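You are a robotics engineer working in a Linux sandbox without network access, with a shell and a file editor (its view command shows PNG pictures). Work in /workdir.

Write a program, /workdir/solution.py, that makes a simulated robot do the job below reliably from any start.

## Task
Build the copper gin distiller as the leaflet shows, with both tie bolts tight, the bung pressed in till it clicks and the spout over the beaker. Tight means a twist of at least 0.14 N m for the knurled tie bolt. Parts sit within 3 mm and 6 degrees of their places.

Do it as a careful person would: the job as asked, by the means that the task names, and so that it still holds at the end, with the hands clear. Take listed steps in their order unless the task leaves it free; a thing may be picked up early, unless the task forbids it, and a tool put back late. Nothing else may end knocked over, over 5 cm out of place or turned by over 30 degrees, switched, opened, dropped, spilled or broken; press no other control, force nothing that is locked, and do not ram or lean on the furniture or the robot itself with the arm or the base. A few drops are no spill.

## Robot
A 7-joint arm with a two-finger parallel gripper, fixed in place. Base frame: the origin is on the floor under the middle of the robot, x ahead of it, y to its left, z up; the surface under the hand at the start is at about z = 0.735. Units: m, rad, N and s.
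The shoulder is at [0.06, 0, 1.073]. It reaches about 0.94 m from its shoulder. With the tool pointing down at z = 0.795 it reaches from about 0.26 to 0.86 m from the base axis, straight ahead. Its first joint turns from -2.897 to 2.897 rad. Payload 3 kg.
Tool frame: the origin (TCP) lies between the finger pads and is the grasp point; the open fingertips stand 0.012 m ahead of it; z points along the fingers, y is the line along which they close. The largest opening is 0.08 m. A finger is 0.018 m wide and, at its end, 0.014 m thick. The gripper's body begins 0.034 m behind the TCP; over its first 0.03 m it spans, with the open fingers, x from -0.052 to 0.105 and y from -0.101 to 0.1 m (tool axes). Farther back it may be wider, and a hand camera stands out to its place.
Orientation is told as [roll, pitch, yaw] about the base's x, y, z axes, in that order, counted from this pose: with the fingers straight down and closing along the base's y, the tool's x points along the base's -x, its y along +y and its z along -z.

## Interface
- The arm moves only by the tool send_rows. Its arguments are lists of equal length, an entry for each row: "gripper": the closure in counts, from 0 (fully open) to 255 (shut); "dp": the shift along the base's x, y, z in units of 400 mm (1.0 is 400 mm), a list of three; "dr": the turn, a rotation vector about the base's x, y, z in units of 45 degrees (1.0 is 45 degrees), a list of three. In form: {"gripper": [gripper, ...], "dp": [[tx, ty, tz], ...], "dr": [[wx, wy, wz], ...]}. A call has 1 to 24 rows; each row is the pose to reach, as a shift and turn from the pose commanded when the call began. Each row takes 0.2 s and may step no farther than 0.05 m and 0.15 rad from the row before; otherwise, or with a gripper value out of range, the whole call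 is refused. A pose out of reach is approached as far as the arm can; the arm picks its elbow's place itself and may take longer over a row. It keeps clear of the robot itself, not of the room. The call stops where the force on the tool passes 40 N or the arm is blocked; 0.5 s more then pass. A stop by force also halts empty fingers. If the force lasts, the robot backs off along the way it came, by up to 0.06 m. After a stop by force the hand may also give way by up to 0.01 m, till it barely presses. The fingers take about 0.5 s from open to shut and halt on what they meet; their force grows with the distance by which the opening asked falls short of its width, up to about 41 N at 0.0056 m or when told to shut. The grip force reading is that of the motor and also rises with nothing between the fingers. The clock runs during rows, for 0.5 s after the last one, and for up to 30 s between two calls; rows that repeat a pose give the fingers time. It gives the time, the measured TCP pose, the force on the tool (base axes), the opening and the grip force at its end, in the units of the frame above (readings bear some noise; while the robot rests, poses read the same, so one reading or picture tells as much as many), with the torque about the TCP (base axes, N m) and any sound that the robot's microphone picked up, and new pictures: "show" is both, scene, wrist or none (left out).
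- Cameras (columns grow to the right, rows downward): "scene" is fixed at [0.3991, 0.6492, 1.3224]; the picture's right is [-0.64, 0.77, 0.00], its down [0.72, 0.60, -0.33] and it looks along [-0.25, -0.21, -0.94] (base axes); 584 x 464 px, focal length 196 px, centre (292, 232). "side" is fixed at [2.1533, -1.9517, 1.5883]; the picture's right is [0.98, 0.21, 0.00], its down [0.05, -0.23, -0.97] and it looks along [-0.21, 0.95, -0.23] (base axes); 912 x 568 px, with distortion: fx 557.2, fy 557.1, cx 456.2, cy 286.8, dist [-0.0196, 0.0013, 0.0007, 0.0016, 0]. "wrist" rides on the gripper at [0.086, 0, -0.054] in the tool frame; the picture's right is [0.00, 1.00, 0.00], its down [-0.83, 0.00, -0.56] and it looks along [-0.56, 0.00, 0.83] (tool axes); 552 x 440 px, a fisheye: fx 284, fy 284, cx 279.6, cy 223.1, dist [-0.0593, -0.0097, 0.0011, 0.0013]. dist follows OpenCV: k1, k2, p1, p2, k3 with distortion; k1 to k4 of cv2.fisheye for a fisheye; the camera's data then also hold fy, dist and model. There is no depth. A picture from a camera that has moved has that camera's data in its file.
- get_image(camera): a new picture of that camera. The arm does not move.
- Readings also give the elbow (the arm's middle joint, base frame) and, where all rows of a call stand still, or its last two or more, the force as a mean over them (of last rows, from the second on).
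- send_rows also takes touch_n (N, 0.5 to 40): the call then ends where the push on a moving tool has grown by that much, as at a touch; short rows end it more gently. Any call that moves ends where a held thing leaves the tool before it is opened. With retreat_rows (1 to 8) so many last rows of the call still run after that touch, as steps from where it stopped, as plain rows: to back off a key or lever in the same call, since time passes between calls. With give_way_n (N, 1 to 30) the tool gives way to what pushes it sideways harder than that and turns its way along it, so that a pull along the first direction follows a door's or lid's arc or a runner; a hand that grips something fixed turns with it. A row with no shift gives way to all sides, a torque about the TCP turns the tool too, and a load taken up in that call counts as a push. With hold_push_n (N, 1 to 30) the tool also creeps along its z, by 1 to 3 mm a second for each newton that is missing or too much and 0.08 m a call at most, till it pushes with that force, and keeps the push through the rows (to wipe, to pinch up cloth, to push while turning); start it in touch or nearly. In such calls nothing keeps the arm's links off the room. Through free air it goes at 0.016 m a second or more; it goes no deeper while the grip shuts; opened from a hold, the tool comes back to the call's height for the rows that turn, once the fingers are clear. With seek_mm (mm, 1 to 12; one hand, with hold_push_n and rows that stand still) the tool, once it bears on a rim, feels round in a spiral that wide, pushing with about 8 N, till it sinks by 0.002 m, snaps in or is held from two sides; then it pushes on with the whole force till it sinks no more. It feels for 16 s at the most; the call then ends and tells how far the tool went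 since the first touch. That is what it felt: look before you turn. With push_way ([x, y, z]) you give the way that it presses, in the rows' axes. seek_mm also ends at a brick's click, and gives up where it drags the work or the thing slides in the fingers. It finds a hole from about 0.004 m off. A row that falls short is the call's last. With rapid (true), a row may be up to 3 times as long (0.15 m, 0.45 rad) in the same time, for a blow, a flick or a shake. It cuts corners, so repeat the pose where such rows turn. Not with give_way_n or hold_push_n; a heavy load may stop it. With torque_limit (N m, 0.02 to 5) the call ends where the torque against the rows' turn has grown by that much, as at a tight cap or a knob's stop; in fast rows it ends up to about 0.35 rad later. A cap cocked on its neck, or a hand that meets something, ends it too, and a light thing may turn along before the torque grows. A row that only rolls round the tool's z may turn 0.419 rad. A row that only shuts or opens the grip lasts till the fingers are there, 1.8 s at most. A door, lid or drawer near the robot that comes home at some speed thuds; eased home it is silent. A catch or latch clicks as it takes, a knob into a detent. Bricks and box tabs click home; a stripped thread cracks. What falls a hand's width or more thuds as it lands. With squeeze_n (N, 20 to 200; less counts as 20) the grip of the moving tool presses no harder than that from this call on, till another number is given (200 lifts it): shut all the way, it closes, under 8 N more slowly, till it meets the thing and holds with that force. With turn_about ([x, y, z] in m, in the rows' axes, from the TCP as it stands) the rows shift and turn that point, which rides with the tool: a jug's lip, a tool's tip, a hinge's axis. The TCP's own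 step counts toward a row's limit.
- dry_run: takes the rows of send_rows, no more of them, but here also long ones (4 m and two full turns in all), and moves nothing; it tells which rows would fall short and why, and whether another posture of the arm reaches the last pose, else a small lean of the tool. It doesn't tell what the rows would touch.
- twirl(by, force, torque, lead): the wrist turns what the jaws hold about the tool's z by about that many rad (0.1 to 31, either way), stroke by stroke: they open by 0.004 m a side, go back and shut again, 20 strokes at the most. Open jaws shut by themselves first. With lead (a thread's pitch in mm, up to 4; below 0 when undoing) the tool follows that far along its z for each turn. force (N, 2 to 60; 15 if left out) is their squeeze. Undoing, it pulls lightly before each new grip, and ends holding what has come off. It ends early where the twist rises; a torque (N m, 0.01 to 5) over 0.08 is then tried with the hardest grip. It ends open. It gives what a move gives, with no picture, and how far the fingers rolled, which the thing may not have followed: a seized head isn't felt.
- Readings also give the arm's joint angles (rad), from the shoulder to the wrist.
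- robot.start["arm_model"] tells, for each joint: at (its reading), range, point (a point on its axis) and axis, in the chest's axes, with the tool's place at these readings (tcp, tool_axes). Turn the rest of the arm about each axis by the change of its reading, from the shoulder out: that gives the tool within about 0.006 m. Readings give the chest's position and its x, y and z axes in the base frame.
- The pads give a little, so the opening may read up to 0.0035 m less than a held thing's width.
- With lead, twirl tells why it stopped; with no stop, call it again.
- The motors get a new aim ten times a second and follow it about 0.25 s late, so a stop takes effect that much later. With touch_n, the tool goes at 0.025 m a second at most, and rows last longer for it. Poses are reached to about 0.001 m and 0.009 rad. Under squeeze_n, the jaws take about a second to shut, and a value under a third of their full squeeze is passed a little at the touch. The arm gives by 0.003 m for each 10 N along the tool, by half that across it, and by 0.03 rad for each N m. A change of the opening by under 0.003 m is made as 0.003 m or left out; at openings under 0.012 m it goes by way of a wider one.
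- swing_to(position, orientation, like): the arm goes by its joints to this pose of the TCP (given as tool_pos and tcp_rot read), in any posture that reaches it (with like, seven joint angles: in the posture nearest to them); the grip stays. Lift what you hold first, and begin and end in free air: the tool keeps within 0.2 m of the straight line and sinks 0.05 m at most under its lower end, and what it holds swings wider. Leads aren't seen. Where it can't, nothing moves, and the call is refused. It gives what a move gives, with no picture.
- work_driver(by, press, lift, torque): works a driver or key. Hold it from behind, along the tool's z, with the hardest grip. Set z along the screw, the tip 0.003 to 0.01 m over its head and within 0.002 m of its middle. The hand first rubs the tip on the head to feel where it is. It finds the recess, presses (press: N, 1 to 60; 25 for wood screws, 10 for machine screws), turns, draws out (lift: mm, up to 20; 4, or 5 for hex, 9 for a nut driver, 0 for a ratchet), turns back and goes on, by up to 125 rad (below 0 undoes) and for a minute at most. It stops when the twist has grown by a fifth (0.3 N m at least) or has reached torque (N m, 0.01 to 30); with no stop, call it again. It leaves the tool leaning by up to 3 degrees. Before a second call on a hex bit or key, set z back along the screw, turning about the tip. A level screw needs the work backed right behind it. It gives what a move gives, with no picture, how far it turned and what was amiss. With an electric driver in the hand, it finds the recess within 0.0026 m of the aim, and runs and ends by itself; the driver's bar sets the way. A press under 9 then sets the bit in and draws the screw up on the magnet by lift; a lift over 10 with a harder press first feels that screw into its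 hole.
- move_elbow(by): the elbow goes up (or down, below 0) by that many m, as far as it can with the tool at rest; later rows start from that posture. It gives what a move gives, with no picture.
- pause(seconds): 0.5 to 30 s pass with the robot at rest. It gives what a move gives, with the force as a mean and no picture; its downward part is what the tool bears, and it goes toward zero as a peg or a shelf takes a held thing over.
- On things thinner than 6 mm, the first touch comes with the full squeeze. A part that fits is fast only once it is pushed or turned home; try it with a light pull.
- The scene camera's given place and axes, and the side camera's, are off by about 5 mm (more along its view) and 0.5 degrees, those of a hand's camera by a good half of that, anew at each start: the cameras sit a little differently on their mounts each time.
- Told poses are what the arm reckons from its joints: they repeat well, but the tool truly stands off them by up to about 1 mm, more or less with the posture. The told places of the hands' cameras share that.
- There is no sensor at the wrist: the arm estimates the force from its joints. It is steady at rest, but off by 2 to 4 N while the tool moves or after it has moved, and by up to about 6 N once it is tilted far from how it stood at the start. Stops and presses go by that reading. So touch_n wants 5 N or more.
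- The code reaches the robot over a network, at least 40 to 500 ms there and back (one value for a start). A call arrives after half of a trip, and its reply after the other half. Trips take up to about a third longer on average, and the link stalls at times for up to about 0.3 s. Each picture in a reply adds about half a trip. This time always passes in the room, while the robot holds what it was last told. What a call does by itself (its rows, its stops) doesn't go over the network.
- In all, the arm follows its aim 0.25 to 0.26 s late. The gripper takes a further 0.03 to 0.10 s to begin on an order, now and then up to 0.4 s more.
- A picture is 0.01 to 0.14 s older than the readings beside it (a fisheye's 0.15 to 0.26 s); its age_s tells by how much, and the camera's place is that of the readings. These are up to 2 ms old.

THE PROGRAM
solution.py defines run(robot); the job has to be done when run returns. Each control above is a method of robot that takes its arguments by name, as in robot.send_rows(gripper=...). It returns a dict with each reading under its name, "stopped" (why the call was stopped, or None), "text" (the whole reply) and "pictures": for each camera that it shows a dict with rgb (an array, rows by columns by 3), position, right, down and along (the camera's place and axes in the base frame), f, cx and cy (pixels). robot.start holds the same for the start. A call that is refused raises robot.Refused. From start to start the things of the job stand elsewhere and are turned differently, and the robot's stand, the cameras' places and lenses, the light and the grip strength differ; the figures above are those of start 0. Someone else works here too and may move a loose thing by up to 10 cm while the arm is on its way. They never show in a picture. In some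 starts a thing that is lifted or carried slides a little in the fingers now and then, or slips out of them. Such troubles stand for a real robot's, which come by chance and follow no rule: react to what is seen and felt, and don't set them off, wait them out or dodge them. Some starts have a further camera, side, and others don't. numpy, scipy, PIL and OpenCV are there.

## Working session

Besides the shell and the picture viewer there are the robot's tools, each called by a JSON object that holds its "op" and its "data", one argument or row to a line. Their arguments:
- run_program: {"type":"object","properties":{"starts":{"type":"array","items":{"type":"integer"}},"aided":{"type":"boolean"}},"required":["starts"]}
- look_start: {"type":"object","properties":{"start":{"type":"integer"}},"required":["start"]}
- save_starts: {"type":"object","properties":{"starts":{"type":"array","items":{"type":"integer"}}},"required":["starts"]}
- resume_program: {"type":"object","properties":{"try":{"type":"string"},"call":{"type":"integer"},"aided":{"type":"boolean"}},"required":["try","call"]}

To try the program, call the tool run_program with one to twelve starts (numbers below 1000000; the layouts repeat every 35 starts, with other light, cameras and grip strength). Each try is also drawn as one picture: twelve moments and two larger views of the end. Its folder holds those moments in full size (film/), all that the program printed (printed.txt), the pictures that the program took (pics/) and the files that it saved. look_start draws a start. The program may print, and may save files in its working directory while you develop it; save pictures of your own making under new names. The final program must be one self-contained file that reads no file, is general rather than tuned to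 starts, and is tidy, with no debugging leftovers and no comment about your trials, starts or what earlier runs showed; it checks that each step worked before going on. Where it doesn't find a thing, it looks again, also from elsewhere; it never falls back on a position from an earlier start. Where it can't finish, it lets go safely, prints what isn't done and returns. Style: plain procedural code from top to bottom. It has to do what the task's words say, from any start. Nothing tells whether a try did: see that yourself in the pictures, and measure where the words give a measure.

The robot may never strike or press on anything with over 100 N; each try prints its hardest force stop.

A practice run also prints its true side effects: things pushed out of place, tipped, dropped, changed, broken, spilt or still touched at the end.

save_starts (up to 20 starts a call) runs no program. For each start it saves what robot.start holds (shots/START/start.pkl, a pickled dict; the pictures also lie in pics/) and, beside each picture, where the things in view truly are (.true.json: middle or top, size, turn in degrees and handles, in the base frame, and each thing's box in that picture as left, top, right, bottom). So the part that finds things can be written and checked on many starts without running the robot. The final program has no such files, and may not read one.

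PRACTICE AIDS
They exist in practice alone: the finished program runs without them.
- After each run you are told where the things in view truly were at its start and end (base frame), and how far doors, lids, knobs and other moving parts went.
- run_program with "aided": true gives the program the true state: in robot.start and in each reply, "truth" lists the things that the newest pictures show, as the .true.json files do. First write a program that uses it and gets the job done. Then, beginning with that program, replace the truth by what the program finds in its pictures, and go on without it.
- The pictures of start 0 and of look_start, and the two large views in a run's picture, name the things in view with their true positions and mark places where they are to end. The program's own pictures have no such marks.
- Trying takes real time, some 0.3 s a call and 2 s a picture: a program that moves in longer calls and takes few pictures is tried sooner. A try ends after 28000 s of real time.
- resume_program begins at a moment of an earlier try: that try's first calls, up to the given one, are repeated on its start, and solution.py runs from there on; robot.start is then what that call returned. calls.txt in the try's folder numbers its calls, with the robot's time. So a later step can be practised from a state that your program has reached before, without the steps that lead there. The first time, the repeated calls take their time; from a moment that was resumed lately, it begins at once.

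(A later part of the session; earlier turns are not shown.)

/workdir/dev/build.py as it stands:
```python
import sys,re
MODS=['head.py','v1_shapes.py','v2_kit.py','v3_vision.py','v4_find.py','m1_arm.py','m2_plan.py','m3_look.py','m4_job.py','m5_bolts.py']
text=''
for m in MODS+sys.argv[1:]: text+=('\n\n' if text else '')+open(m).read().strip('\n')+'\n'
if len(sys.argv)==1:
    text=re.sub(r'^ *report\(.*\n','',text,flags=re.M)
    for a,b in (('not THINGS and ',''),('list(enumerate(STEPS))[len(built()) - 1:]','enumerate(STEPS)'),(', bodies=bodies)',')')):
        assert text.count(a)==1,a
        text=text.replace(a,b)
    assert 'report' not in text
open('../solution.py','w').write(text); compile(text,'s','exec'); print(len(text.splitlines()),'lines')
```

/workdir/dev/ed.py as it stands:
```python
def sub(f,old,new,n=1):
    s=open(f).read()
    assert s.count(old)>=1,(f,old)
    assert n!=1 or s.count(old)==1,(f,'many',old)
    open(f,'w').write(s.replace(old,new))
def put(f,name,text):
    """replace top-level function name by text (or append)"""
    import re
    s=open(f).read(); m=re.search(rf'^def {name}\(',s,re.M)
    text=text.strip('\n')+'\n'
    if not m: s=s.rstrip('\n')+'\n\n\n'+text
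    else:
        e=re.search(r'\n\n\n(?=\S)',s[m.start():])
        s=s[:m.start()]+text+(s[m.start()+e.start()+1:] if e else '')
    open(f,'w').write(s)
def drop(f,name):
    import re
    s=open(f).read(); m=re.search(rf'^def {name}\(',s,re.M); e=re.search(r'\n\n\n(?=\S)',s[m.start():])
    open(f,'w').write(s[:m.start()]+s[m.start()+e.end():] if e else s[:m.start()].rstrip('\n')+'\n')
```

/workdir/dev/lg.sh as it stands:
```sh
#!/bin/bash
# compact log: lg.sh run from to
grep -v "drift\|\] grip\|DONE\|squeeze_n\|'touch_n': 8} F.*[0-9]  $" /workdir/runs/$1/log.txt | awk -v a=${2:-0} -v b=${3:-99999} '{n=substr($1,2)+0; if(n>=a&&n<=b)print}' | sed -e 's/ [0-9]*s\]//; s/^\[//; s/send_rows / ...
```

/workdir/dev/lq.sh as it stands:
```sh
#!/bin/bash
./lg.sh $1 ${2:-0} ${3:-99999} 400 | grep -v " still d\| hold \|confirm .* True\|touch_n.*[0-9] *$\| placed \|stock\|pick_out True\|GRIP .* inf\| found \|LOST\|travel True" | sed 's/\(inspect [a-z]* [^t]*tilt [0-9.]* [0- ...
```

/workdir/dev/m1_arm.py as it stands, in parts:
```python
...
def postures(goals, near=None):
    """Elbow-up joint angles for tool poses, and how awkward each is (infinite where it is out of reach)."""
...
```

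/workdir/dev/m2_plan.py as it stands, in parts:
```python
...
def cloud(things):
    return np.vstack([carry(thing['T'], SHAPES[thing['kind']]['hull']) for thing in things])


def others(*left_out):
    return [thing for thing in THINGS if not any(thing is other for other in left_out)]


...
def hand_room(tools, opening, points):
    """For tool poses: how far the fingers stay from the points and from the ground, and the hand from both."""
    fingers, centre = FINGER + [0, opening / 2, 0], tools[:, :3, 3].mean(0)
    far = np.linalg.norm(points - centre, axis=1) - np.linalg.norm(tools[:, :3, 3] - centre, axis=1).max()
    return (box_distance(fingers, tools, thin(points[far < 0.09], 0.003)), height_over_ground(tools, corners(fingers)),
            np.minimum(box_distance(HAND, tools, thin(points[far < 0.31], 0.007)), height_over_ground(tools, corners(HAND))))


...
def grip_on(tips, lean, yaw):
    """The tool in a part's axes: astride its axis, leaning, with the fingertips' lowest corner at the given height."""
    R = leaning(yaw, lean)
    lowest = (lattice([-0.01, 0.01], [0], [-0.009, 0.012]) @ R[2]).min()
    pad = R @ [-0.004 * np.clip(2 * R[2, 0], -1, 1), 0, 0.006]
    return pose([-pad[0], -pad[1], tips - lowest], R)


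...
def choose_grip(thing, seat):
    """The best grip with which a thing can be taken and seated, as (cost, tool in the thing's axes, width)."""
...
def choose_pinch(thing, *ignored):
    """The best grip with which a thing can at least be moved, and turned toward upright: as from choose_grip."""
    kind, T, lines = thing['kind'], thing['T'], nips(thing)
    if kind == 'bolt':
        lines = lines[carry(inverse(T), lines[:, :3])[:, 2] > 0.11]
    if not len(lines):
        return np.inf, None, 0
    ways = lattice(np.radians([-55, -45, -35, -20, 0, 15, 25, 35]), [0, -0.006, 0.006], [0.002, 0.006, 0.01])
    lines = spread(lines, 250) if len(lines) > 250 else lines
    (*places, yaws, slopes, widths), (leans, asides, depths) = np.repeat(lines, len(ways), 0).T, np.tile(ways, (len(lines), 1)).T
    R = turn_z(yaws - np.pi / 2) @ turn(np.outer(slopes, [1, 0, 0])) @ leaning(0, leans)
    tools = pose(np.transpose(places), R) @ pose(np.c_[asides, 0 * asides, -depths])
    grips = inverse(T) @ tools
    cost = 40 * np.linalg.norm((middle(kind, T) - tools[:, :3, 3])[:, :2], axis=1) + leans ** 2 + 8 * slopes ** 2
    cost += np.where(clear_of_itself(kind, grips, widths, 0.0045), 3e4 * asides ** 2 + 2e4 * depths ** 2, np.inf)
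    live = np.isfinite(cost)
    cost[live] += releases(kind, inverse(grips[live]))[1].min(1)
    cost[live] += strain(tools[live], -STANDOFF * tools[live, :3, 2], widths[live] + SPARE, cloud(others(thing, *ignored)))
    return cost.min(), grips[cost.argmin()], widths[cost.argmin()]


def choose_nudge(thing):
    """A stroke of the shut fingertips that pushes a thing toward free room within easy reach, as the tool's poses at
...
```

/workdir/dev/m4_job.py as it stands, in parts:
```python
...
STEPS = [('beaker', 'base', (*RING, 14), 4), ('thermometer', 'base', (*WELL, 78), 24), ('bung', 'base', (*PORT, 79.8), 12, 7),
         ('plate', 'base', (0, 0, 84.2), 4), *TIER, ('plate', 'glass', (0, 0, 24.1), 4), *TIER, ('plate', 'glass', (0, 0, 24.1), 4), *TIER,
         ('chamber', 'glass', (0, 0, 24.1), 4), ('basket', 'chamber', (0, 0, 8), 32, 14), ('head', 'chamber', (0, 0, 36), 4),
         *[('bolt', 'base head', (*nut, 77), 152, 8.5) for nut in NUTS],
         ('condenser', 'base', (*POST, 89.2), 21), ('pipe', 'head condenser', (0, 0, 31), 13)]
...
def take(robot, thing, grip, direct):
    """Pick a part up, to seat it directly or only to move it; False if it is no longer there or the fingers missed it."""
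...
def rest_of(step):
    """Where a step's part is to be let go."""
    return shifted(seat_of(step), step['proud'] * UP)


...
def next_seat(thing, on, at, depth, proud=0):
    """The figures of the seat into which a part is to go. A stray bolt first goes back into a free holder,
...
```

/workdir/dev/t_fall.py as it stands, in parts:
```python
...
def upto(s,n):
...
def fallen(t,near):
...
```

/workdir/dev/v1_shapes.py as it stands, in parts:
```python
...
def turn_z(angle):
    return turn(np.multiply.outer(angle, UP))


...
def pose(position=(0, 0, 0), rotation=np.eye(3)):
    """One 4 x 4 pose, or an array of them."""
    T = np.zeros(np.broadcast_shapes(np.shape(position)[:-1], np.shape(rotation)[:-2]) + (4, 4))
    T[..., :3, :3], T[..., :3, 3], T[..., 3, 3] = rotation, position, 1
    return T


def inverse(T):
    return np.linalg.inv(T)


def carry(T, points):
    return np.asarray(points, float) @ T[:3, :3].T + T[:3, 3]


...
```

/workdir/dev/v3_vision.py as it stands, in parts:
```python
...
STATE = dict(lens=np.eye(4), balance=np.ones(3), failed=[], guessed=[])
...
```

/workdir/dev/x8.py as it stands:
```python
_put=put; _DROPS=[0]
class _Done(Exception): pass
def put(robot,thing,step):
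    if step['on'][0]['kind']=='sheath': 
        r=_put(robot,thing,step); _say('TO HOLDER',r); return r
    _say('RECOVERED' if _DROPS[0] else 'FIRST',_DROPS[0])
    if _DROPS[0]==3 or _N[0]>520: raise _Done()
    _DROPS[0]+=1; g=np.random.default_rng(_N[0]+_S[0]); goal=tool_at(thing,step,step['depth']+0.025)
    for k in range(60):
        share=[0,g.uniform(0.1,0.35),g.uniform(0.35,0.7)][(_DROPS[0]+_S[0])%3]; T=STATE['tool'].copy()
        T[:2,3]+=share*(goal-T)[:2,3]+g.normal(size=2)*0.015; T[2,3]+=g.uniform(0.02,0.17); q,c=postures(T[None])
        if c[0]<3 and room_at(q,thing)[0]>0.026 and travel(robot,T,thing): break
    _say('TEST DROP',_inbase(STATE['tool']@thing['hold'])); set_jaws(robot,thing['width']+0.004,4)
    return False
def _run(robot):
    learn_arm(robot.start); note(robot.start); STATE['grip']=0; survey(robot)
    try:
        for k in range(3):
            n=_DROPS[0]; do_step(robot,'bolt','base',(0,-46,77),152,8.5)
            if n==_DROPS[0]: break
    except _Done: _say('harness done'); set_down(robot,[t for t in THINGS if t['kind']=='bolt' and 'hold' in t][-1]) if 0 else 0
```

```bash
cd /workdir/dev; cat mkres.py; cat > t_bolt.py <<'EOF'
import sys; sys.argv=['x',sys.argv[1],'0']
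exec(open('t_fall.py').read().split("if __name__=='__main__':\n  res")[0])
for s in range(int(sys.argv[1]),35,4):
    for n in (15,16,15,16):
        t,step,seat=upto(s,n); lie=fallen(t,True)
        st=dict(next_seat(t,*STEPS[n][1:]),kind='bolt')
        c,G,w=choose_grip(t,rest_of(st))
        if np.isfinite(c): continue
        T=t['T']; level=np.arctan2(T[2,1],T[2,0]); I=inverse(STATE['mat'])
        tools=np.array([T@pose(rotation=turn_z(level+a))@grip_on(0.152,l,0) for a in (0,np.pi) for l in np.radians([-85,85])]); tools=tools[tools[:,2,2]<0]
        why=[]
        for tl in tools:
            w=[o['kind'] for o in others(t) if min(np.array(hand_room(tl[None],0.033,cloud([o])))[:,0]-[.0005,-1,.004])<0]
            w+=['tips']*int(hand_room(tl[None],0.033,cloud(others(t)))[1][0]<.0005)+['reach']*int(not np.isfinite(postures(tl[None])[1][0]))
            why.append('+'.join(w[:4]))
        p=choose_pinch(t)
        print(s,(carry(I@T,[[0,0,0],[0,0,.16]])*1000).round().astype(int).tolist(),why,'pinch %.1f w%.0f'%(p[0],p[2]*1e3),'' if np.isfinite(p[0]) else 'nudge %s'%(choose_nudge(t) is not None),flush=True)
EOF
(python t_bolt.py 0 > a.txt 2>&1 & python t_bolt.py 1 > b.txt 2>&1; wait); sort -n a.txt b.txt | sed 's/, /,/g'
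```

```text
"""mkres.py RUN CALL [extra files]: build solution.py that resumes with the state saved at that call"""
import sys,pickle,base64,zlib,subprocess
import numpy as np
rec=pickle.load(open(f'../runs/{sys.argv[1]}/rec.pkl','rb'))['rec']
r=[r for r in rec if r['tag']=='state' and r['call']==int(sys.argv[2])][-1]
things=[{**t,'views':[]} for t in r['things']]
things=[t for t in things if not t.get('placed')]+sorted([t for t in things if t.get('placed')],key=lambda t:t['T'][2,3])
exec(sys.argv[3] if len(sys.argv)>3 and not sys.argv[3].endswith('.py') else '')
blob=base64.b64encode(zlib.compress(pickle.dumps((things,r['state'],r['arm'])))).decode()
open('res.py','w').write(f'''import base64 as _b,zlib as _z
_t,_s,_a=_pk.loads(_z.decompress(_b.b64decode("{blob}")))
THINGS[:]=_t; STATE.update(_s); ARM.update(_a); _N[0]={sys.argv[2]}; _g=STATE['grip']
def learn_arm(start): pass
_n=note
def note(r):
    if 'tcp_rot' in r: return _n(r)
    return r
''')
subprocess.run(['python','build.py','dbg.py','res.py']+[a for a in sys.argv[3:] if a.endswith('.py')])
0 [[177,123,159],[177,123,-1]] [] pinch inf w14 nudge True
0 [[299,7,168],[299,7,8]] [] pinch inf w14 nudge True
0 [[361,172,159],[361,172,-1]] [] pinch inf w14 nudge True
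0 [[368,-22,168],[368,-22,8]] [] pinch inf w14 nudge False
1 [[274,53,168],[274,53,8]] [] pinch inf w14 nudge True
1 [[309,31,168],[309,31,8]] [] pinch inf w14 nudge True
4 [[289,-78,168],[289,-78,8]] [] pinch inf w14 nudge True
4 [[478,115,-3],[623,47,3]] ['counter','counter'] pinch 15.2 w16 
5 [[205,-62,168],[205,-62,8]] [] pinch inf w14 nudge False
5 [[225,87,6],[376,36,12]] ['holders+box','holders+box'] pinch 10.1 w6 
5 [[75,64,180],[75,64,20]] [] pinch inf w14 nudge False
8 [[239,-66,168],[239,-66,8]] [] pinch inf w14 nudge False
8 [[257,-29,168],[257,-29,8]] [] pinch inf w14 nudge True
8 [[315,89,168],[315,89,8]] [] pinch inf w14 nudge True
8 [[492,42,168],[492,42,8]] [] pinch inf w14 nudge False
9 [[255,-31,168],[255,-31,8]] [] pinch inf w14 nudge True
9 [[292,21,168],[292,21,8]] [] pinch inf w14 nudge False
9 [[355,-6,168],[355,-6,8]] [] pinch inf w14 nudge False
12 [[216,115,159],[216,115,-1]] [] pinch inf w14 nudge True
12 [[216,8,168],[216,8,8]] [] pinch inf w14 nudge True
12 [[285,-73,168],[285,-73,8]] [] pinch inf w22 nudge True
12 [[357,26,168],[357,26,8]] [] pinch inf w14 nudge True
13 [[159,8,180],[159,8,20]] [] pinch inf w22 nudge True
13 [[357,76,168],[357,76,8]] [] pinch inf w14 nudge True
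13 [[502,21,159],[502,21,-1]] [] pinch inf w14 nudge True
16 [[304,52,168],[304,52,8]] [] pinch inf w14 nudge True
16 [[451,10,168],[451,10,8]] [] pinch inf w14 nudge False
17 [[192,29,168],[192,29,8]] [] pinch inf w14 nudge True
17 [[402,-13,168],[402,-13,8]] [] pinch inf w14 nudge False
17 [[66,-45,180],[66,-45,20]] [] pinch inf w14 nudge False
20 [[14,-172,6],[164,-115,12]] ['base+beaker','base+beaker'] pinch 15.0 w16 
20 [[418,97,159],[418,97,-1]] [] pinch inf w14 nudge False
20 [[509,56,159],[509,56,-1]] [] pinch inf w14 nudge False
21 [[431,95,159],[431,95,-1]] [] pinch inf w14 nudge False
24 [[342,-15,168],[342,-15,8]] [] pinch inf w14 nudge False
24 [[403,-4,168],[403,-4,8]] [] pinch inf w14 nudge False
24 [[73,-179,168],[73,-179,8]] [] pinch inf w14 nudge False
25 [[160,6,180],[160,6,20]] [] pinch inf w14 nudge True
25 [[270,44,3],[370,168,8]] ['box','box'] pinch 17.4 w22 
25 [[291,40,168],[291,40,8]] [] pinch inf w14 nudge True
25 [[91,30,180],[91,30,20]] [] pinch inf w14 nudge False
28 [[347,34,168],[347,34,8]] [] pinch inf w22 nudge False
28 [[362,64,168],[362,64,8]] [] pinch inf w14 nudge True
29 [[237,15,168],[237,15,8]] [] pinch inf w14 nudge True
29 [[259,13,168],[259,13,8]] [] pinch inf w14 nudge True
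32 [[228,103,159],[228,103,-1]] [] pinch inf w14 nudge True
32 [[327,-11,168],[327,-11,8]] [] pinch inf w14 nudge True
33 [[215,45,168],[215,45,8]] [] pinch inf w14 nudge True
33 [[353,156,6],[446,26,12]] ['holders+condenser','holders+box+condenser'] pinch inf w16 nudge False
33 [[87,35,180],[87,35,20]] [] pinch inf w14 nudge False
```

```bash
cd /workdir/dev; python - <<'EOF'
from ed import *
sub('m2_plan.py',"""    if kind == 'bolt':
        lines = lines[carry""","""    if kind == 'bolt' and T[2, 2] > -0.8:
        lines = lines[carry""")
EOF
sed -i 's/_N\[0\]>520/_N[0]>380/' x8.py
python - <<'EOF'
s=open('/workdir/dev/x8.py').read()
s=s.replace("def _run(robot):","_take=take\ndef take(*a):\n    if _N[0]>480: raise _Done()\n    return _take(*a)\ndef _run(robot):")
open('/workdir/dev/x8.py','w').write(s)
EOF
python build.py dbg.py x8.py
```

```text
1881 lines
```

{"op": "run_program", "data": {
  "starts": [30,5,8,13,19,22],
  "aided": true
}}

```text
start 30: the program ran to its end; ended at 1192 s after 502 calls; force stops 0; side effects: none; picture: runs/029_start30/film.png
truly, at the start (base frame, m): bubble plate middle [0.286, 0.6, 0.761], turned 92.0 degrees; bubble cap middle [0.193, 0.658, 0.752], turned 78.0 degrees; sight glass middle [0.117, 0.731, 0.758], turned -90.0 degrees; bubble plate middle [0.289, 0.326, 0.756], turned 21.0 degrees; bubble cap middle [0.111, 0.548, 0.752], turned 51.0 degrees; sight glass middle [0.087, 0.646, 0.758], turned -45.0 degrees; bubble plate middle [0.032, 0.448, 0.756], turned 61.0 degrees; bubble cap middle [0.08, 0.525, 0.752], turned -45.0 degrees; sight glass middle [0.023, 0.582, 0.758], turned -45.0 degrees; botanical chamber middle [0.532, 0.327, 0.764], turned -45.0 degrees; botanical basket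 middle [0.465, 0.267, 0.757], turned -45.0 degrees; distiller head middle [0.575, 0.243, 0.766], turned -45.0 degrees; condenser middle [0.536, 0.024, 0.831], turned -114.0 degrees; swan neck pipe middle [0.469, 0.165, 0.773], turned -45.0 degrees; dial thermometer middle [0.501, 0.194, 0.762], turned -133.0 degrees; receiving beaker middle [0.359, 0.192, 0.771], turned 50.0 degrees
truly, at the end (base frame, m): bubble plate middle [0.286, 0.6, 0.761], turned 91.0 degrees; bubble cap middle [0.193, 0.658, 0.752], turned 78.0 degrees; sight glass middle [0.117, 0.731, 0.758], turned -90.0 degrees; bubble plate middle [0.289, 0.326, 0.756], turned 21.0 degrees; bubble cap middle [0.111, 0.548, 0.752], turned 51.0 degrees; sight glass middle [0.087, 0.646, 0.758], turned -45.0 degrees; bubble plate middle [0.032, 0.448, 0.756], turned 61.0 degrees; bubble cap middle [0.08, 0.525, 0.752], turned -45.0 degrees; sight glass middle [0.023, 0.582, 0.758], turned -45.0 degrees; botanical chamber middle [0.532, 0.327, 0.764], turned -45.0 degrees; botanical basket middle [0.465, 0.267, 0.757], turned -45.0 degrees; distiller head middle [0.575, 0.243, 0.766], turned -45.0 degrees; condenser middle [0.135, 0.595, 0.831], turned -92.0 degrees; swan neck pipe middle [0.469, 0.165, 0.773], turned -45.0 degrees; dial thermometer middle [0.501, 0.194, 0.762], turned -133.0 degrees; receiving beaker middle [0.359, 0.192, 0.771], turned 50.0 degrees
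The bolt slipped out of the fingers.
Looking for the bolt again.
Looking for the bolt again.
The bolt slipped out of the fingers.
Looking for the bolt again.
Looking for the bolt again.
The bolt slipped out of the fingers.
Looking for the bolt again.
Looking for the bolt again.
Looking for the bolt again.

start 5: the program ran to its end; ended at 1107 s after 461 calls; force stops 0; side effects: gin bolt0 is still touched; picture: runs/029_start5/film.png
truly, at the start (base frame, m): bubble plate middle [0.414, 0.675, 0.752], turned -146.0 degrees; bubble cap middle [0.207, 0.789, 0.752], turned 112.0 degrees; sight glass middle [0.125, 0.742, 0.757], turned -174.0 degrees; bubble plate middle [0.107, 0.481, 0.752], turned 12.0 degrees; bubble cap middle [0.225, 0.735, 0.752], turned 36.0 degrees; sight glass middle [0.193, 0.681, 0.758], turned -45.0 degrees; bubble plate middle [0.389, 0.337, 0.756], turned 148.0 degrees; bubble cap middle [0.186, 0.561, 0.752], turned -45.0 degrees; sight glass middle [0.13, 0.617, 0.758], turned -45.0 degrees; botanical chamber middle [0.639, 0.363, 0.764], turned -45.0 degrees; botanical basket middle [0.485, 0.226, 0.757], turned 50.0 degrees; distiller head middle [0.843, 0.151, 0.757], turned -50.0 degrees; condenser middle [0.584, 0.073, 0.831], turned 93.0 degrees; swan neck pipe middle [0.575, 0.2, 0.773], turned -45.0 degrees; dial thermometer middle [0.686, 0.17, 0.762], turned 6.0 degrees; receiving beaker middle [0.4, 0.182, 0.767], turned -93.0 degrees
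truly, at the end (base frame, m): bubble plate middle [0.414, 0.676, 0.752], turned -146.0 degrees; bubble cap middle [0.207, 0.789, 0.752], turned 112.0 degrees; sight glass middle [0.125, 0.742, 0.757], turned -174.0 degrees; bubble plate middle [0.106, 0.481, 0.752], turned 12.0 degrees; bubble cap middle [0.225, 0.735, 0.752], turned 36.0 degrees; sight glass middle [0.193, 0.681, 0.758], turned -45.0 degrees; bubble plate middle [0.389, 0.336, 0.756], turned 148.0 degrees; bubble cap middle [0.186, 0.561, 0.752], turned -45.0 degrees; sight glass middle [0.13, 0.617, 0.758], turned -45.0 degrees; botanical chamber middle [0.638, 0.361, 0.764], turned -43.0 degrees; botanical basket middle [0.485, 0.226, 0.757], turned 50.0 degrees; distiller head middle [0.843, 0.151, 0.757], turned -50.0 degrees; condenser middle [0.584, 0.073, 0.831], turned 93.0 degrees; swan neck pipe middle [0.574, 0.201, 0.773], turned -45.0 degrees; dial thermometer middle [0.673, 0.174, 0.753], turned 14.0 degrees; receiving beaker middle [0.4, 0.181, 0.767], turned -93.0 degrees
The bolt slipped out of the fingers.
Looking for the bolt again.
Looking for the bolt again.
Looking for the bolt again.
The bolt slipped out of the fingers.
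Looking for the bolt again.

start 8: the program ran to its end; ended at 1250 s after 486 calls; force stops 1, the hardest at 40 N; side effects: none; picture: runs/029_start8/film.png
truly, at the start (base frame, m): bubble plate middle [0.539, 0.35, 0.76], turned 53.0 degrees; bubble cap middle [0.491, 0.492, 0.752], turned 54.0 degrees; sight glass middle [0.491, 0.563, 0.758], turned 111.0 degrees; bubble plate middle [0.309, 0.207, 0.759], turned -78.0 degrees; bubble cap middle [0.262, 0.507, 0.752], turned -136.0 degrees; sight glass middle [0.401, 0.417, 0.758], turned 23.0 degrees; bubble plate middle [0.275, 0.347, 0.756], turned 93.0 degrees; bubble cap middle [0.328, 0.415, 0.752], turned -90.0 degrees; sight glass middle [0.328, 0.495, 0.758], turned -90.0 degrees; botanical chamber middle [0.592, -0.057, 0.755], turned 40.0 degrees; botanical basket middle [0.418, -0.04, 0.757], turned -90.0 degrees; distiller head middle [0.433, -0.183, 0.766], turned 66.0 degrees; condenser middle [0.26, -0.172, 0.831], turned -116.0 degrees; swan neck pipe middle [0.348, -0.115, 0.773], turned -90.0 degrees; dial thermometer middle [0.426, -0.317, 0.753], turned -171.0 degrees; receiving beaker middle [0.322, 0.018, 0.771], turned -176.0 degrees
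truly, at the end (base frame, m): bubble plate middle [0.539, 0.35, 0.759], turned 53.0 degrees; sight glass middle [0.491, 0.563, 0.758], turned 111.0 degrees; bubble plate middle [0.309, 0.207, 0.759], turned -78.0 degrees; sight glass middle [0.401, 0.417, 0.758], turned 23.0 degrees; bubble plate middle [0.275, 0.347, 0.756], turned 93.0 degrees; sight glass middle [0.328, 0.495, 0.758], turned -90.0 degrees; botanical chamber middle [0.592, -0.057, 0.755], turned 40.0 degrees; botanical basket middle [0.418, -0.04, 0.757], turned -90.0 degrees; distiller head middle [0.419, -0.141, 0.766], turned 41.0 degrees; condenser middle [0.26, -0.172, 0.831], turned -116.0 degrees; swan neck pipe middle [0.348, -0.115, 0.773], turned -90.0 degrees; dial thermometer middle [0.426, -0.317, 0.753], turned -171.0 degrees; receiving beaker middle [0.322, 0.018, 0.771], turned -176.0 degrees; knurled tie bolt middle [0.544, -0.183, 0.747], turned -153.0 degrees; knurled tie bolt middle [0.311, 0.385, 0.751], turned 57.0 degrees; distiller board middle [0.393, 0.14, 0.764], turned -90.0 degrees
The bolt slipped out of the fingers.
Looking for the bolt again.
Looking for the bolt again.
Looking for the bolt again.
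The bolt slipped out of the fingers.
Looking for the bolt again.

start 13: the program ran to its end; ended at 1143 s after 511 calls; force stops 0; side effects: none; picture: runs/029_start13/film.png
truly, at the start (base frame, m): bubble plate middle [0.579, 0.242, 0.761], turned -172.0 degrees; bubble cap middle [0.558, 0.315, 0.752], turned -90.0 degrees; sight glass middle [0.486, 0.497, 0.755], turned -140.0 degrees; bubble plate middle [0.468, 0.235, 0.763], turned -90.0 degrees; bubble cap middle [0.49, 0.316, 0.752], turned 79.0 degrees; sight glass middle [0.515, 0.386, 0.758], turned 62.0 degrees; bubble plate middle [0.342, 0.195, 0.756], turned -122.0 degrees; bubble cap middle [0.378, 0.315, 0.752], turned -90.0 degrees; sight glass middle [0.378, 0.395, 0.758], turned -90.0 degrees; botanical chamber middle [0.641, -0.231, 0.755], turned -13.0 degrees; botanical basket middle [0.468, -0.14, 0.757], turned -90.0 degrees; distiller head middle [0.528, -0.235, 0.766], turned -90.0 degrees; condenser middle [0.356, -0.339, 0.831], turned 1.0 degrees; swan neck pipe middle [0.398, -0.215, 0.773], turned -90.0 degrees; dial thermometer middle [0.449, -0.335, 0.762], turned -120.0 degrees; receiving beaker middle [0.346, 0.016, 0.771], turned -45.0 degrees
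truly, at the end (base frame, m): bubble plate middle [0.579, 0.242, 0.761], turned -172.0 degrees; bubble cap middle [0.558, 0.315, 0.752], turned -90.0 degrees; sight glass middle [0.486, 0.497, 0.755], turned -140.0 degrees; bubble plate middle [0.468, 0.235, 0.763], turned -90.0 degrees; bubble cap middle [0.49, 0.316, 0.752], turned 79.0 degrees; sight glass middle [0.515, 0.386, 0.758], turned 62.0 degrees; bubble plate middle [0.342, 0.195, 0.756], turned -122.0 degrees; bubble cap middle [0.378, 0.315, 0.752], turned -90.0 degrees; sight glass middle [0.378, 0.395, 0.758], turned -90.0 degrees; botanical chamber middle [0.641, -0.231, 0.755], turned -13.0 degrees; botanical basket middle [0.468, -0.14, 0.757], turned -90.0 degrees; distiller head middle [0.528, -0.235, 0.766], turned -90.0 degrees; condenser middle [0.356, -0.339, 0.831], turned 1.0 degrees; swan neck pipe middle [0.398, -0.215, 0.773], turned -90.0 degrees; dial thermometer middle [0.449, -0.335, 0.762], turned -120.0 degrees; receiving beaker middle [0.346, 0.016, 0.771], turned -45.0 degrees
The bolt slipped out of the fingers.
Looking for the bolt again.
Looking for the bolt again.
Looking for the bolt again.
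The bolt slipped out of the fingers.
Looking for the bolt again.
Looking for the bolt again.

start 19: the program ran to its end; ended at 1221 s after 507 calls; force stops 0; side effects: none; picture: runs/029_start19/film.png
truly, at the start (base frame, m): bubble plate middle [0.295, 0.65, 0.762], turned 56.0 degrees; bubble cap middle [0.222, 0.67, 0.752], turned -60.0 degrees; sight glass middle [0.102, 0.694, 0.758], turned 28.0 degrees; bubble plate middle [0.235, 0.568, 0.763], turned -45.0 degrees; bubble cap middle [0.131, 0.793, 0.752], turned -157.0 degrees; sight glass middle [0.187, 0.627, 0.758], turned 42.0 degrees; bubble plate middle [0.142, 0.481, 0.759], turned -130.0 degrees; bubble cap middle [0.115, 0.561, 0.752], turned -45.0 degrees; sight glass middle [0.059, 0.617, 0.758], turned -45.0 degrees; botanical chamber middle [0.568, 0.363, 0.764], turned -45.0 degrees; botanical basket middle [0.207, 0.38, 0.757], turned -96.0 degrees; distiller head middle [0.639, 0.311, 0.766], turned 117.0 degrees; condenser middle [0.493, 0.051, 0.831], turned -16.0 degrees; swan neck pipe middle [0.504, 0.2, 0.773], turned -45.0 degrees; dial thermometer middle [0.622, 0.156, 0.762], turned 32.0 degrees; receiving beaker middle [0.306, 0.368, 0.771], turned 21.0 degrees
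truly, at the end (base frame, m): bubble plate middle [0.295, 0.651, 0.762], turned 56.0 degrees; sight glass middle [0.102, 0.694, 0.758], turned 28.0 degrees; bubble plate middle [0.235, 0.568, 0.763], turned -45.0 degrees; sight glass middle [0.187, 0.627, 0.758], turned 42.0 degrees; bubble plate middle [0.142, 0.481, 0.759], turned -130.0 degrees; sight glass middle [0.059, 0.617, 0.758], turned -45.0 degrees; botanical chamber middle [0.521, 0.283, 0.764], turned -14.0 degrees; botanical basket middle [0.207, 0.38, 0.757], turned -96.0 degrees; distiller head middle [0.373, 0.282, 0.766], turned 34.0 degrees; condenser middle [0.493, 0.051, 0.831], turned -16.0 degrees; swan neck pipe middle [0.504, 0.2, 0.773], turned -45.0 degrees; dial thermometer middle [0.622, 0.156, 0.762], turned 32.0 degrees; receiving beaker middle [0.306, 0.368, 0.771], turned 21.0 degrees; knurled tie bolt middle [0.695, 0.258, 0.827], turned -45.0 degrees; knurled tie bolt middle [0.546, 0.11, 0.751], turned 46.0 degrees; filler bung middle [0.353, 0.211, 0.756], turned -70.0 degrees
The bolt slipped out of the fingers.
Looking for the bolt again.
Looking for the bolt again.
The bolt slipped out of the fingers.
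Looking for the bolt again.
Looking for the bolt again.
The bolt slipped out of the fingers.
Looking for the bolt again.
Looking for the bolt again.

start 22: the program ran to its end; ended at 1132 s after 485 calls; force stops 0; side effects: none; picture: runs/029_start22/film.png
truly, at the start (base frame, m): bubble plate middle [0.766, 0.22, 0.747], turned -137.0 degrees; bubble cap middle [0.541, 0.57, 0.752], turned 5.0 degrees; sight glass middle [0.658, 0.545, 0.758], turned -90.0 degrees; bubble plate middle [0.392, 0.53, 0.756], turned -139.0 degrees; bubble cap middle [0.562, 0.442, 0.752], turned -159.0 degrees; sight glass middle [0.582, 0.627, 0.758], turned 11.0 degrees; bubble plate middle [0.432, 0.36, 0.756], turned 143.0 degrees; bubble cap middle [0.478, 0.465, 0.752], turned -90.0 degrees; sight glass middle [0.478, 0.545, 0.758], turned -90.0 degrees; botanical chamber middle [0.742, -0.058, 0.755], turned 96.0 degrees; botanical basket middle [0.482, 0.143, 0.757], turned -110.0 degrees; distiller head middle [0.628, -0.085, 0.766], turned -90.0 degrees; condenser middle [0.607, -0.275, 0.822], turned -28.0 degrees; swan neck pipe middle [0.498, -0.065, 0.773], turned -90.0 degrees; dial thermometer middle [0.408, -0.133, 0.762], turned -167.0 degrees; receiving beaker middle [0.38, 0.254, 0.771], turned 176.0 degrees
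truly, at the end (base frame, m): bubble plate middle [0.766, 0.22, 0.747], turned -137.0 degrees; bubble cap middle [0.541, 0.57, 0.752], turned 5.0 degrees; sight glass middle [0.658, 0.545, 0.758], turned -90.0 degrees; bubble plate middle [0.392, 0.53, 0.756], turned -139.0 degrees; bubble cap middle [0.562, 0.442, 0.752], turned -159.0 degrees; sight glass middle [0.582, 0.627, 0.758], turned 11.0 degrees; bubble plate middle [0.432, 0.36, 0.756], turned 143.0 degrees; bubble cap middle [0.478, 0.465, 0.752], turned -90.0 degrees; sight glass middle [0.478, 0.545, 0.758], turned -90.0 degrees; botanical chamber middle [0.464, 0.224, 0.764], turned -157.0 degrees; botanical basket middle [0.482, 0.143, 0.757], turned -110.0 degrees; distiller head middle [0.626, -0.084, 0.766], turned -89.0 degrees; condenser middle [0.478, -0.307, 0.745], turned -115.0 degrees; swan neck pipe middle [0.498, -0.065, 0.773], turned -90.0 degrees; dial thermometer middle [0.408, -0.133, 0.762], turned -167.0 degrees; receiving beaker middle [0.38, 0.254, 0.771], turned 176.0 degrees
The bolt slipped out of the fingers.
Looking for the bolt again.
Looking for the bolt again.
Looking for the bolt again.
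The bolt slipped out of the fingers.
Looking for the bolt again.
Looking for the bolt again.
Looking for the bolt again.
Looking for the bolt again.
Looking for the bolt again.
```

```bash
cd /workdir/dev; for s in 30 5 8; do echo "== $s"; ./lq.sh 029_start$s 60 9999 120 | grep -v "LOST"; done
```

```text
== 30
92 inspect plate 0.6002 [-133.9,50.2,6.8] tilt 16.7 0.5971
105 FIRST 0
108 TEST DROP [363.0,11.3,113.2] tilt 1.4
140 inspect bolt 0.3478 [358.2,21.4,2.8] tilt 90.1 0.3448
140 GRIP bolt 5.4 lean 75 w22 2.9s
164 bolt short 0.0184 False
164 TO HOLDER True
193 inspect bolt 0.5087 [461.2,49.6,0.0] tilt 1.6 0.4035
206 RECOVERED 1
210 TEST DROP [229.0,30.5,140.6] tilt 1.5
243 inspect bolt 0.4249 [219.8,9.2,53.8] tilt 108.2 0.4242
243 GRIP bolt 11.7 lean -90 w22 1.9s
263 bolt short 0.0461 True
267 bolt short 0.0463 True
272 bolt short 0.0184 False
272 TO HOLDER True
304 inspect bolt 0.5591 [460.6,49.6,1.5] tilt 1.6 0.4269
316 RECOVERED 2
319 TEST DROP [466.9,23.0,127.7] tilt 1.2
352 inspect bolt 0.3825 [536.7,-65.4,-6.4] tilt 86.1 0.3753
352 PINCH bolt inf w6 0.4s [-0.6,1.1,110.2] 59
352 PINCH condenser 0.5 w38 5.3s [-0.6,-2.7,150.4] 1
352 PINCH bolt 16.1 w6 0.4s [0.1,8.6,109.6] 35
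352 PINCH bolt 8.7 w22 6.6s [0.8,0.4,162.0] 35
352 PINCH bolt inf w6 0.4s [-0.6,1.1,110.2] 59
352 make room condenser
374 set down condenser True [-226.0,-49.9,1.8] tilt 0.2
402 inspect condenser 0.4487 [-225.9,-49.4,2.2] tilt 0.3 0.448
402 PINCH bolt 16.1 w6 0.4s [0.1,8.6,109.6] 35
424 set down bolt True [437.6,-91.2,7.5] tilt 66.6
452 inspect bolt 0.3023 [443.4,-89.8,4.5] tilt 86.5 0.2946
452 GRIP bolt 5.1 lean 75 w22 3.1s
472 bolt short 0.0182 False
472 TO HOLDER True
502 inspect bolt 0.5388 [460.6,50.6,0.7] tilt 0.7 0.4808
502 harness done
502 END cpu 593.779764432
== 5
91 inspect plate 0.6974 [-144.7,94.1,-3.7] tilt 16.7 0.6747
121 inspect glass 0.5622 [-391.6,-60.0,-1.4] tilt 17.6 0.5585
147 inspect beaker 0.5565 [194.6,-253.2,-3.1] tilt 18.8 0.5473
161 FIRST 0
164 TEST DROP [438.1,20.9,220.4] tilt 0.9
168 {} F [-0.8,0.8,-1.6] gap 0.0301 {'out of reach,approached as far as the arm can': 'row 3 (row 3: the arm is stretche
200 inspect bolt 0.5402 [297.9,-72.8,-0.4] tilt 85.9 0.54
200 GRIP bolt 5.2 lean 75 w22 2.8s
222 bolt short 0.05 True
226 bolt short 0.05 True
230 bolt short 0.0497 True
234 bolt short 0.0497 True
238 bolt short 0.0495 True
242 bolt short 0.0493 True
246 bolt short 0.0493 True
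250 bolt short 0.0493 True
254 bolt short 0.0492 True
258 bolt short 0.0491 True
263 bolt short 0.019 False
263 TO HOLDER True
292 inspect bolt 0.3005 [469.1,21.1,0.2] tilt 9.7 0.2611
311 bolt short 0.0501 True
315 bolt short 0.05 True
319 bolt short 0.0502 True
324 bolt short 0.0184 False
324 TO HOLDER True
351 inspect bolt 0.3601 [463.3,49.6,-1.1] tilt 1.4 0.35
362 RECOVERED 1
366 TEST DROP [384.0,33.0,226.0] tilt 1.7
370 {} F [-0.6,0.5,-2.1] gap 0.0301 {'out of reach,approached as far as the arm can': 'row 4 (row 4: the arm is stretche
400 inspect bolt 0.073 [506.9,34.0,-9.3] tilt 3.7 0.0501
400 pick_out False 31s
425 pick_out False 105s
450 pick_out False 72s
461 RECOVERED 2
461 harness done
461 END cpu 548.262284939
== 8
73 FIRST 0
77 TEST DROP [391.9,39.5,146.3] tilt 1.4
109 inspect bolt 0.3268 [392.9,10.5,6.9] tilt 91.3 0.3228
109 PINCH bolt 14.3 w16 0.4s [4.5,15.5,159.8] 35
129 set down bolt True [-222.8,-197.8,21.7] tilt 91.3
157 inspect bolt 0.3642 [-223.2,-198.8,-0.2] tilt 85.9 0.3559
157 GRIP bolt 6.5 lean 75 w22 4.2s
180 bolt short 0.0487 True
185 bolt short 0.0191 False
185 TO HOLDER True
187 {} F [4.7,-0.8,0.1] gap 0.0301 {'out of reach,approached as far as the arm can': 'row 5 (row 5: the arm is stretched
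213 inspect bolt 0.545 [400.1,49.9,-0.7] tilt 1.4 0.5301
223 RECOVERED 1
226 TEST DROP [298.1,29.2,162.6] tilt 1.1
258 inspect bolt 0.3691 [298.9,32.0,1.0] tilt 89.9 0.3532
258 PINCH bolt inf w6 0.4s [0.0,1.2,119.1] 55
258 PINCH bolt 8.7 w22 9.0s [0.3,0.8,156.4] 35
258 PINCH bolt inf w6 0.4s [0.0,1.2,119.1] 55
258 PINCH head 0.1 w20 3.7s [0.4,0.3,42.8] 1
258 PINCH bolt inf w6 0.3s [0.0,1.2,119.1] 55
258 PINCH chamber 0.1 w58 7.9s [-0.1,0.1,39.1] 1
258 PINCH bolt inf w6 0.3s [0.0,1.2,119.1] 55
258 PINCH basket 0.4 w44 4.6s [3.1,0.6,23.7] 1
258 PINCH bolt inf w6 0.4s [0.0,1.2,119.1] 55
258 make room bolt
277 set down bolt True [294.4,-82.2,-0.1] tilt 19.3
306 inspect bolt 0.3114 [276.4,-81.7,2.6] tilt 85.8 0.3037
306 PINCH bolt inf w6 0.4s [0.0,1.2,119.1] 55
306 PINCH head 0.1 w20 4.7s [-0.0,0.5,39.5] 1
306 PINCH bolt inf w6 0.4s [0.0,1.2,119.1] 55
306 PINCH chamber 0.1 w58 7.1s [0.2,-0.0,39.1] 1
306 PINCH bolt inf w6 0.3s [0.0,1.2,119.1] 55
306 PINCH basket 1.1 w44 4.6s [-1.0,-0.2,27.7] 1
306 PINCH bolt inf w6 0.3s [0.0,1.2,119.1] 55
306 PINCH bolt 9.6 w6 0.9s [-0.0,2.0,120.9] 1
306 PINCH bolt inf w6 0.4s [0.0,1.2,119.1] 55
306 make room bolt
313 {'touch_n': 8} F [0.6,-0.6,1.0] gap 0.0171 [258.9,37.6,13.0] tilt 0.0 stopped in row 7: limit at 40 N
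314 TAKE FAILED
340 inspect bolt 0.3335 [278.0,-80.9,1.3] tilt 86.1 0.3269
340 PINCH bolt inf w6 0.4s [0.0,1.2,119.1] 55
340 PINCH head 0.1 w20 4.0s [-0.0,0.5,39.5] 1
340 PINCH bolt inf w6 0.4s [0.0,1.2,119.1] 55
340 PINCH chamber 0.1 w58 6.7s [0.2,-0.0,39.1] 1
340 PINCH bolt inf w6 0.3s [0.0,1.2,119.1] 55
340 PINCH basket 1.0 w44 4.7s [3.1,0.6,27.7] 1
340 PINCH bolt inf w6 0.4s [0.0,1.2,119.1] 55
340 PINCH bolt 9.8 w6 0.6s [-0.0,6.0,115.2] 1
340 PINCH bolt inf w6 0.3s [0.0,1.2,119.1] 55
340 make room bolt
363 set down bolt True [-156.9,-86.6,0.9] tilt 76.3
392 inspect bolt 0.4227 [-153.1,-87.1,-0.3] tilt 85.8 0.4142
392 PINCH bolt inf w6 0.4s [0.0,1.2,119.1] 55
392 PINCH head 0.1 w20 4.4s [-0.0,0.5,39.5] 1
392 PINCH bolt inf w6 0.3s [0.0,1.2,119.1] 55
392 PINCH chamber 0.1 w58 8.5s [-0.1,0.1,39.1] 1
392 PINCH bolt inf w6 0.4s [0.0,1.2,119.1] 55
392 PINCH basket 0.4 w44 5.3s [3.1,0.6,23.7] 1
392 PINCH bolt inf w6 0.4s [0.0,1.2,119.1] 55
392 make room head
413 set down head True [331.1,-55.1,0.6] tilt 0.2
442 inspect head 0.6075 [330.8,-54.0,0.5] tilt 0.4 0.6056
442 PINCH bolt inf w6 0.3s [0.0,1.2,119.1] 55
442 PINCH chamber 0.1 w58 6.8s [-0.1,0.1,39.1] 1
442 PINCH bolt inf w6 0.3s [0.0,1.2,119.1] 55
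442 PINCH basket 0.9 w44 4.4s [-1.0,-0.2,23.7] 1
442 PINCH bolt inf w6 0.3s [0.0,1.2,119.1] 55
442 PINCH head 0.1 w20 3.3s [-0.2,0.5,42.7] 1
442 PINCH bolt inf w6 0.3s [0.0,1.2,119.1] 55
442 make room head
458 set down head True [331.1,-53.6,0.9] tilt 0.1
486 inspect head 0.6129 [331.2,-53.3,0.4] tilt 0.3 0.6113
486 PINCH bolt inf w6 0.3s [0.0,1.2,119.1] 55
486 PINCH chamber 0.1 w58 7.0s [-0.1,0.1,39.1] 1
486 PINCH bolt inf w6 0.3s [0.0,1.2,119.1] 55
486 PINCH basket 0.7 w44 4.6s [-1.1,-0.0,23.7] 1
486 PINCH bolt inf w6 0.3s [0.0,1.2,119.1] 55
486 PINCH head 0.1 w20 3.6s [-0.2,0.5,42.7] 1
486 PINCH bolt inf w6 0.3s [0.0,1.2,119.1] 55
486 make room head
486 harness done
486 END cpu 683.874090841
```

```bash
cd /workdir/dev; for s in 13 19 22; do echo "== $s"; ./lq.sh 029_start$s 60 9999 100 | grep -v "LOST\|PINCH bolt inf\|out of reach"; done
```

```text
== 13
88 inspect plate 0.6695 [-151.1,52.5,5.8] tilt 15.9 0.655
115 inspect glass 0.5843 [-403.3,-36.8,-3.3] tilt 12.6 0.5832
127 FIRST 0
130 TEST DROP [164.3,-23.4,169.6] tilt 1.6
161 inspect bolt 0.5346 [140.0,-16.7,28.7] tilt 99.2 0.5291
161 GRIP bolt 6.7 lean 75 w22 3.4s
184 bolt short 0.0488 True
188 bolt short 0.0487 True
192 bolt short 0.0485 True
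196 bolt short 0.0482 True
200 bolt short 0.0489 True
204 bolt short 0.0497 True
208 bolt short 0.0492 True
212 bolt short 0.0492 True
216 bolt short 0.0493 True
220 bolt short 0.0494 True
224 bolt short 0.0494 True
228 bolt short 0.049 True
232 bolt short 0.0492 True
236 bolt short 0.0491 True
238 TO HOLDER False
247 set down bolt True [-273.7,-61.8,-0.0] tilt 40.2
276 inspect bolt 0.3432 [-300.5,-40.8,-0.5] tilt 85.4 0.3373
276 GRIP bolt 7.4 lean 75 w22 3.3s
298 bolt short 0.0177 False
298 TO HOLDER True
327 inspect bolt 0.5294 [462.7,51.2,-0.1] tilt 0.2 0.5186
340 RECOVERED 1
343 TEST DROP [447.0,92.3,225.4] tilt 0.7
379 inspect bolt 0.19 [405.0,113.0,-8.1] tilt 18.9 0.0482
379 pick_out False 32s
403 pick_out False 107s
433 pick_out False 83s
439 confirm bolt False 0.13 d [0.0,0.0,0.0] [405.0,113.0,-8.1] tilt 18.9
439 TAKE FAILED
454 pick_out False 16s
482 pick_out False 90s
511 pick_out False 84s
511 harness done
511 END cpu 752.622744373
== 19
89 inspect plate 0.5985 [-158.0,42.7,7.7] tilt 19.5 0.5957
100 FIRST 0
103 TEST DROP [177.2,-21.6,192.5] tilt 1.5
135 inspect bolt 0.354 [201.1,-22.1,6.2] tilt 91.3 0.3415
160 bolt short 0.0189 False
160 TO HOLDER True
189 inspect bolt 0.5425 [461.6,50.6,-0.2] tilt 0.5 0.5379
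198 RECOVERED 1
201 TEST DROP [444.3,36.5,131.0] tilt 0.4
234 inspect bolt 0.4035 [435.1,36.6,3.1] tilt 86.9 0.4023
234 GRIP bolt 15.9 lean 110 w22 0.9s
254 bolt short 0.0184 False
254 TO HOLDER True
283 inspect bolt 0.5223 [459.9,49.7,0.2] tilt 1.3 0.4217
292 RECOVERED 2
295 TEST DROP [307.7,18.1,92.7] tilt 1.8
329 inspect bolt 0.3366 [316.3,-39.3,0.8] tilt 88.8 0.3015
329 PINCH pipe 0.2 w12 6.5s [1.5,-0.0,53.5] 1
329 PINCH bolt 8.6 w22 3.2s [-0.4,-1.1,155.0] 35
329 PINCH head 0.4 w20 3.4s [-0.3,-1.2,42.6] 20
329 PINCH chamber 0.1 w58 6.3s [0.2,0.0,36.1] 1
329 PINCH thermometer 0.1 w30 2.2s [0.0,-0.0,29.9] 1
329 make room head
336 confirm head False 0.2 d [0.0,0.0,0.0] [322.4,49.1,0.3] tilt 0.0
336 TAKE FAILED
364 inspect head 0.5625 [310.6,42.4,0.7] tilt 0.4 0.5616
364 PINCH pipe 0.2 w12 7.9s [1.5,-0.0,53.5] 1
364 PINCH bolt 8.6 w22 4.6s [-0.4,-1.1,155.0] 35
364 PINCH chamber 0.1 w58 7.7s [0.2,0.0,36.1] 1
364 PINCH thermometer 0.1 w30 2.4s [0.0,-0.0,29.9] 1
364 PINCH head 0.1 w20 4.2s [-0.5,-0.1,39.5] 1
364 make room head
383 set down head True [155.5,-160.3,0.9] tilt 0.2
411 inspect head 0.6258 [154.9,-160.3,0.8] tilt 0.4 0.6254
411 PINCH pipe 0.2 w12 5.7s [1.5,-0.0,53.5] 1
411 PINCH bolt 8.6 w22 3.1s [-0.4,-1.1,155.0] 35
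411 PINCH chamber 0.1 w58 5.6s [0.2,0.0,36.1] 1
411 PINCH bolt 18.0 w16 0.4s [20.1,3.9,160.1] 45
411 PINCH thermometer 0.1 w30 2.0s [0.0,-0.0,29.9] 1
411 make room chamber
430 set down chamber True [260.2,-55.0,1.0] tilt 0.1
460 inspect chamber 0.7265 [259.4,-54.5,0.9] tilt 0.4 0.7198
460 PINCH bolt 18.0 w16 0.4s [20.1,3.9,160.1] 45
478 set down bolt True [315.7,-157.8,12.9] tilt 88.8
507 inspect bolt 0.4679 [313.6,-160.5,0.2] tilt 85.4 0.446
507 harness done
507 END cpu 639.710604833
== 22
70 FIRST 0
73 TEST DROP [308.8,-8.2,83.8] tilt 1.8
104 inspect bolt 0.3201 [343.7,247.5,-8.5] tilt 83.3 0.314
104 PINCH bolt 8.7 w22 5.4s [1.1,0.4,155.0] 35
104 PINCH bolt 16.3 w16 0.6s [10.9,15.3,161.2] 1
104 PINCH head 0.1 w20 3.5s [-0.7,-0.8,44.4] 1
104 PINCH bolt 19.4 w16 0.6s [11.4,7.8,161.3] 15
104 PINCH chamber 0.2 w58 5.9s [0.7,2.2,39.1] 1
104 PINCH bolt 14.2 w16 0.7s [-8.3,16.6,161.0] 35
104 make room chamber
121 set down chamber True [15.1,-159.0,0.2] tilt 0.2
149 inspect chamber 0.7598 [15.5,-159.3,-0.2] tilt 0.4 0.7569
149 PINCH bolt 14.2 w16 0.8s [-8.3,16.6,161.0] 35
169 set down bolt True [317.8,-163.5,3.5] tilt 84.5
200 inspect bolt 0.4604 [316.0,-155.3,5.9] tilt 87.9 0.4587
200 GRIP bolt 6.1 lean 75 w22 3.5s
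221 bolt short 0.019 False
221 TO HOLDER True
249 inspect bolt 0.4837 [459.4,51.0,-0.8] tilt 1.9 0.3422
259 RECOVERED 1
262 TEST DROP [467.8,34.4,129.7] tilt 1.7
292 inspect bolt 0.4269 [568.4,-135.8,32.9] tilt 97.9 0.4064
292 PINCH bolt 11.7 w6 0.4s [0.0,2.0,127.1] 20
311 set down bolt True [320.5,-88.5,0.4] tilt 73.0
341 inspect bolt 0.4547 [317.2,-93.0,0.2] tilt 86.1 0.4478
341 PINCH bolt 10.7 w6 0.5s [-0.0,6.0,115.1] 1
359 set down bolt True [318.4,-91.2,2.0] tilt 80.5
389 inspect bolt 0.4764 [317.1,-88.9,-0.1] tilt 86.0 0.4658
389 PINCH bolt 11.9 w6 0.7s [-0.0,10.0,115.4] 1
407 set down bolt True [318.0,-92.5,2.2] tilt 80.6
437 inspect bolt 0.4768 [316.2,-89.1,0.6] tilt 85.9 0.4694
437 PINCH bolt 11.6 w6 0.7s [-0.0,10.0,115.5] 1
455 set down bolt True [317.8,-94.1,1.7] tilt 80.8
485 inspect bolt 0.4642 [317.2,-90.6,0.2] tilt 86.2 0.4561
485 PINCH bolt 11.9 w6 0.6s [-0.0,10.0,115.4] 1
485 harness done
485 END cpu 472.078872647
```

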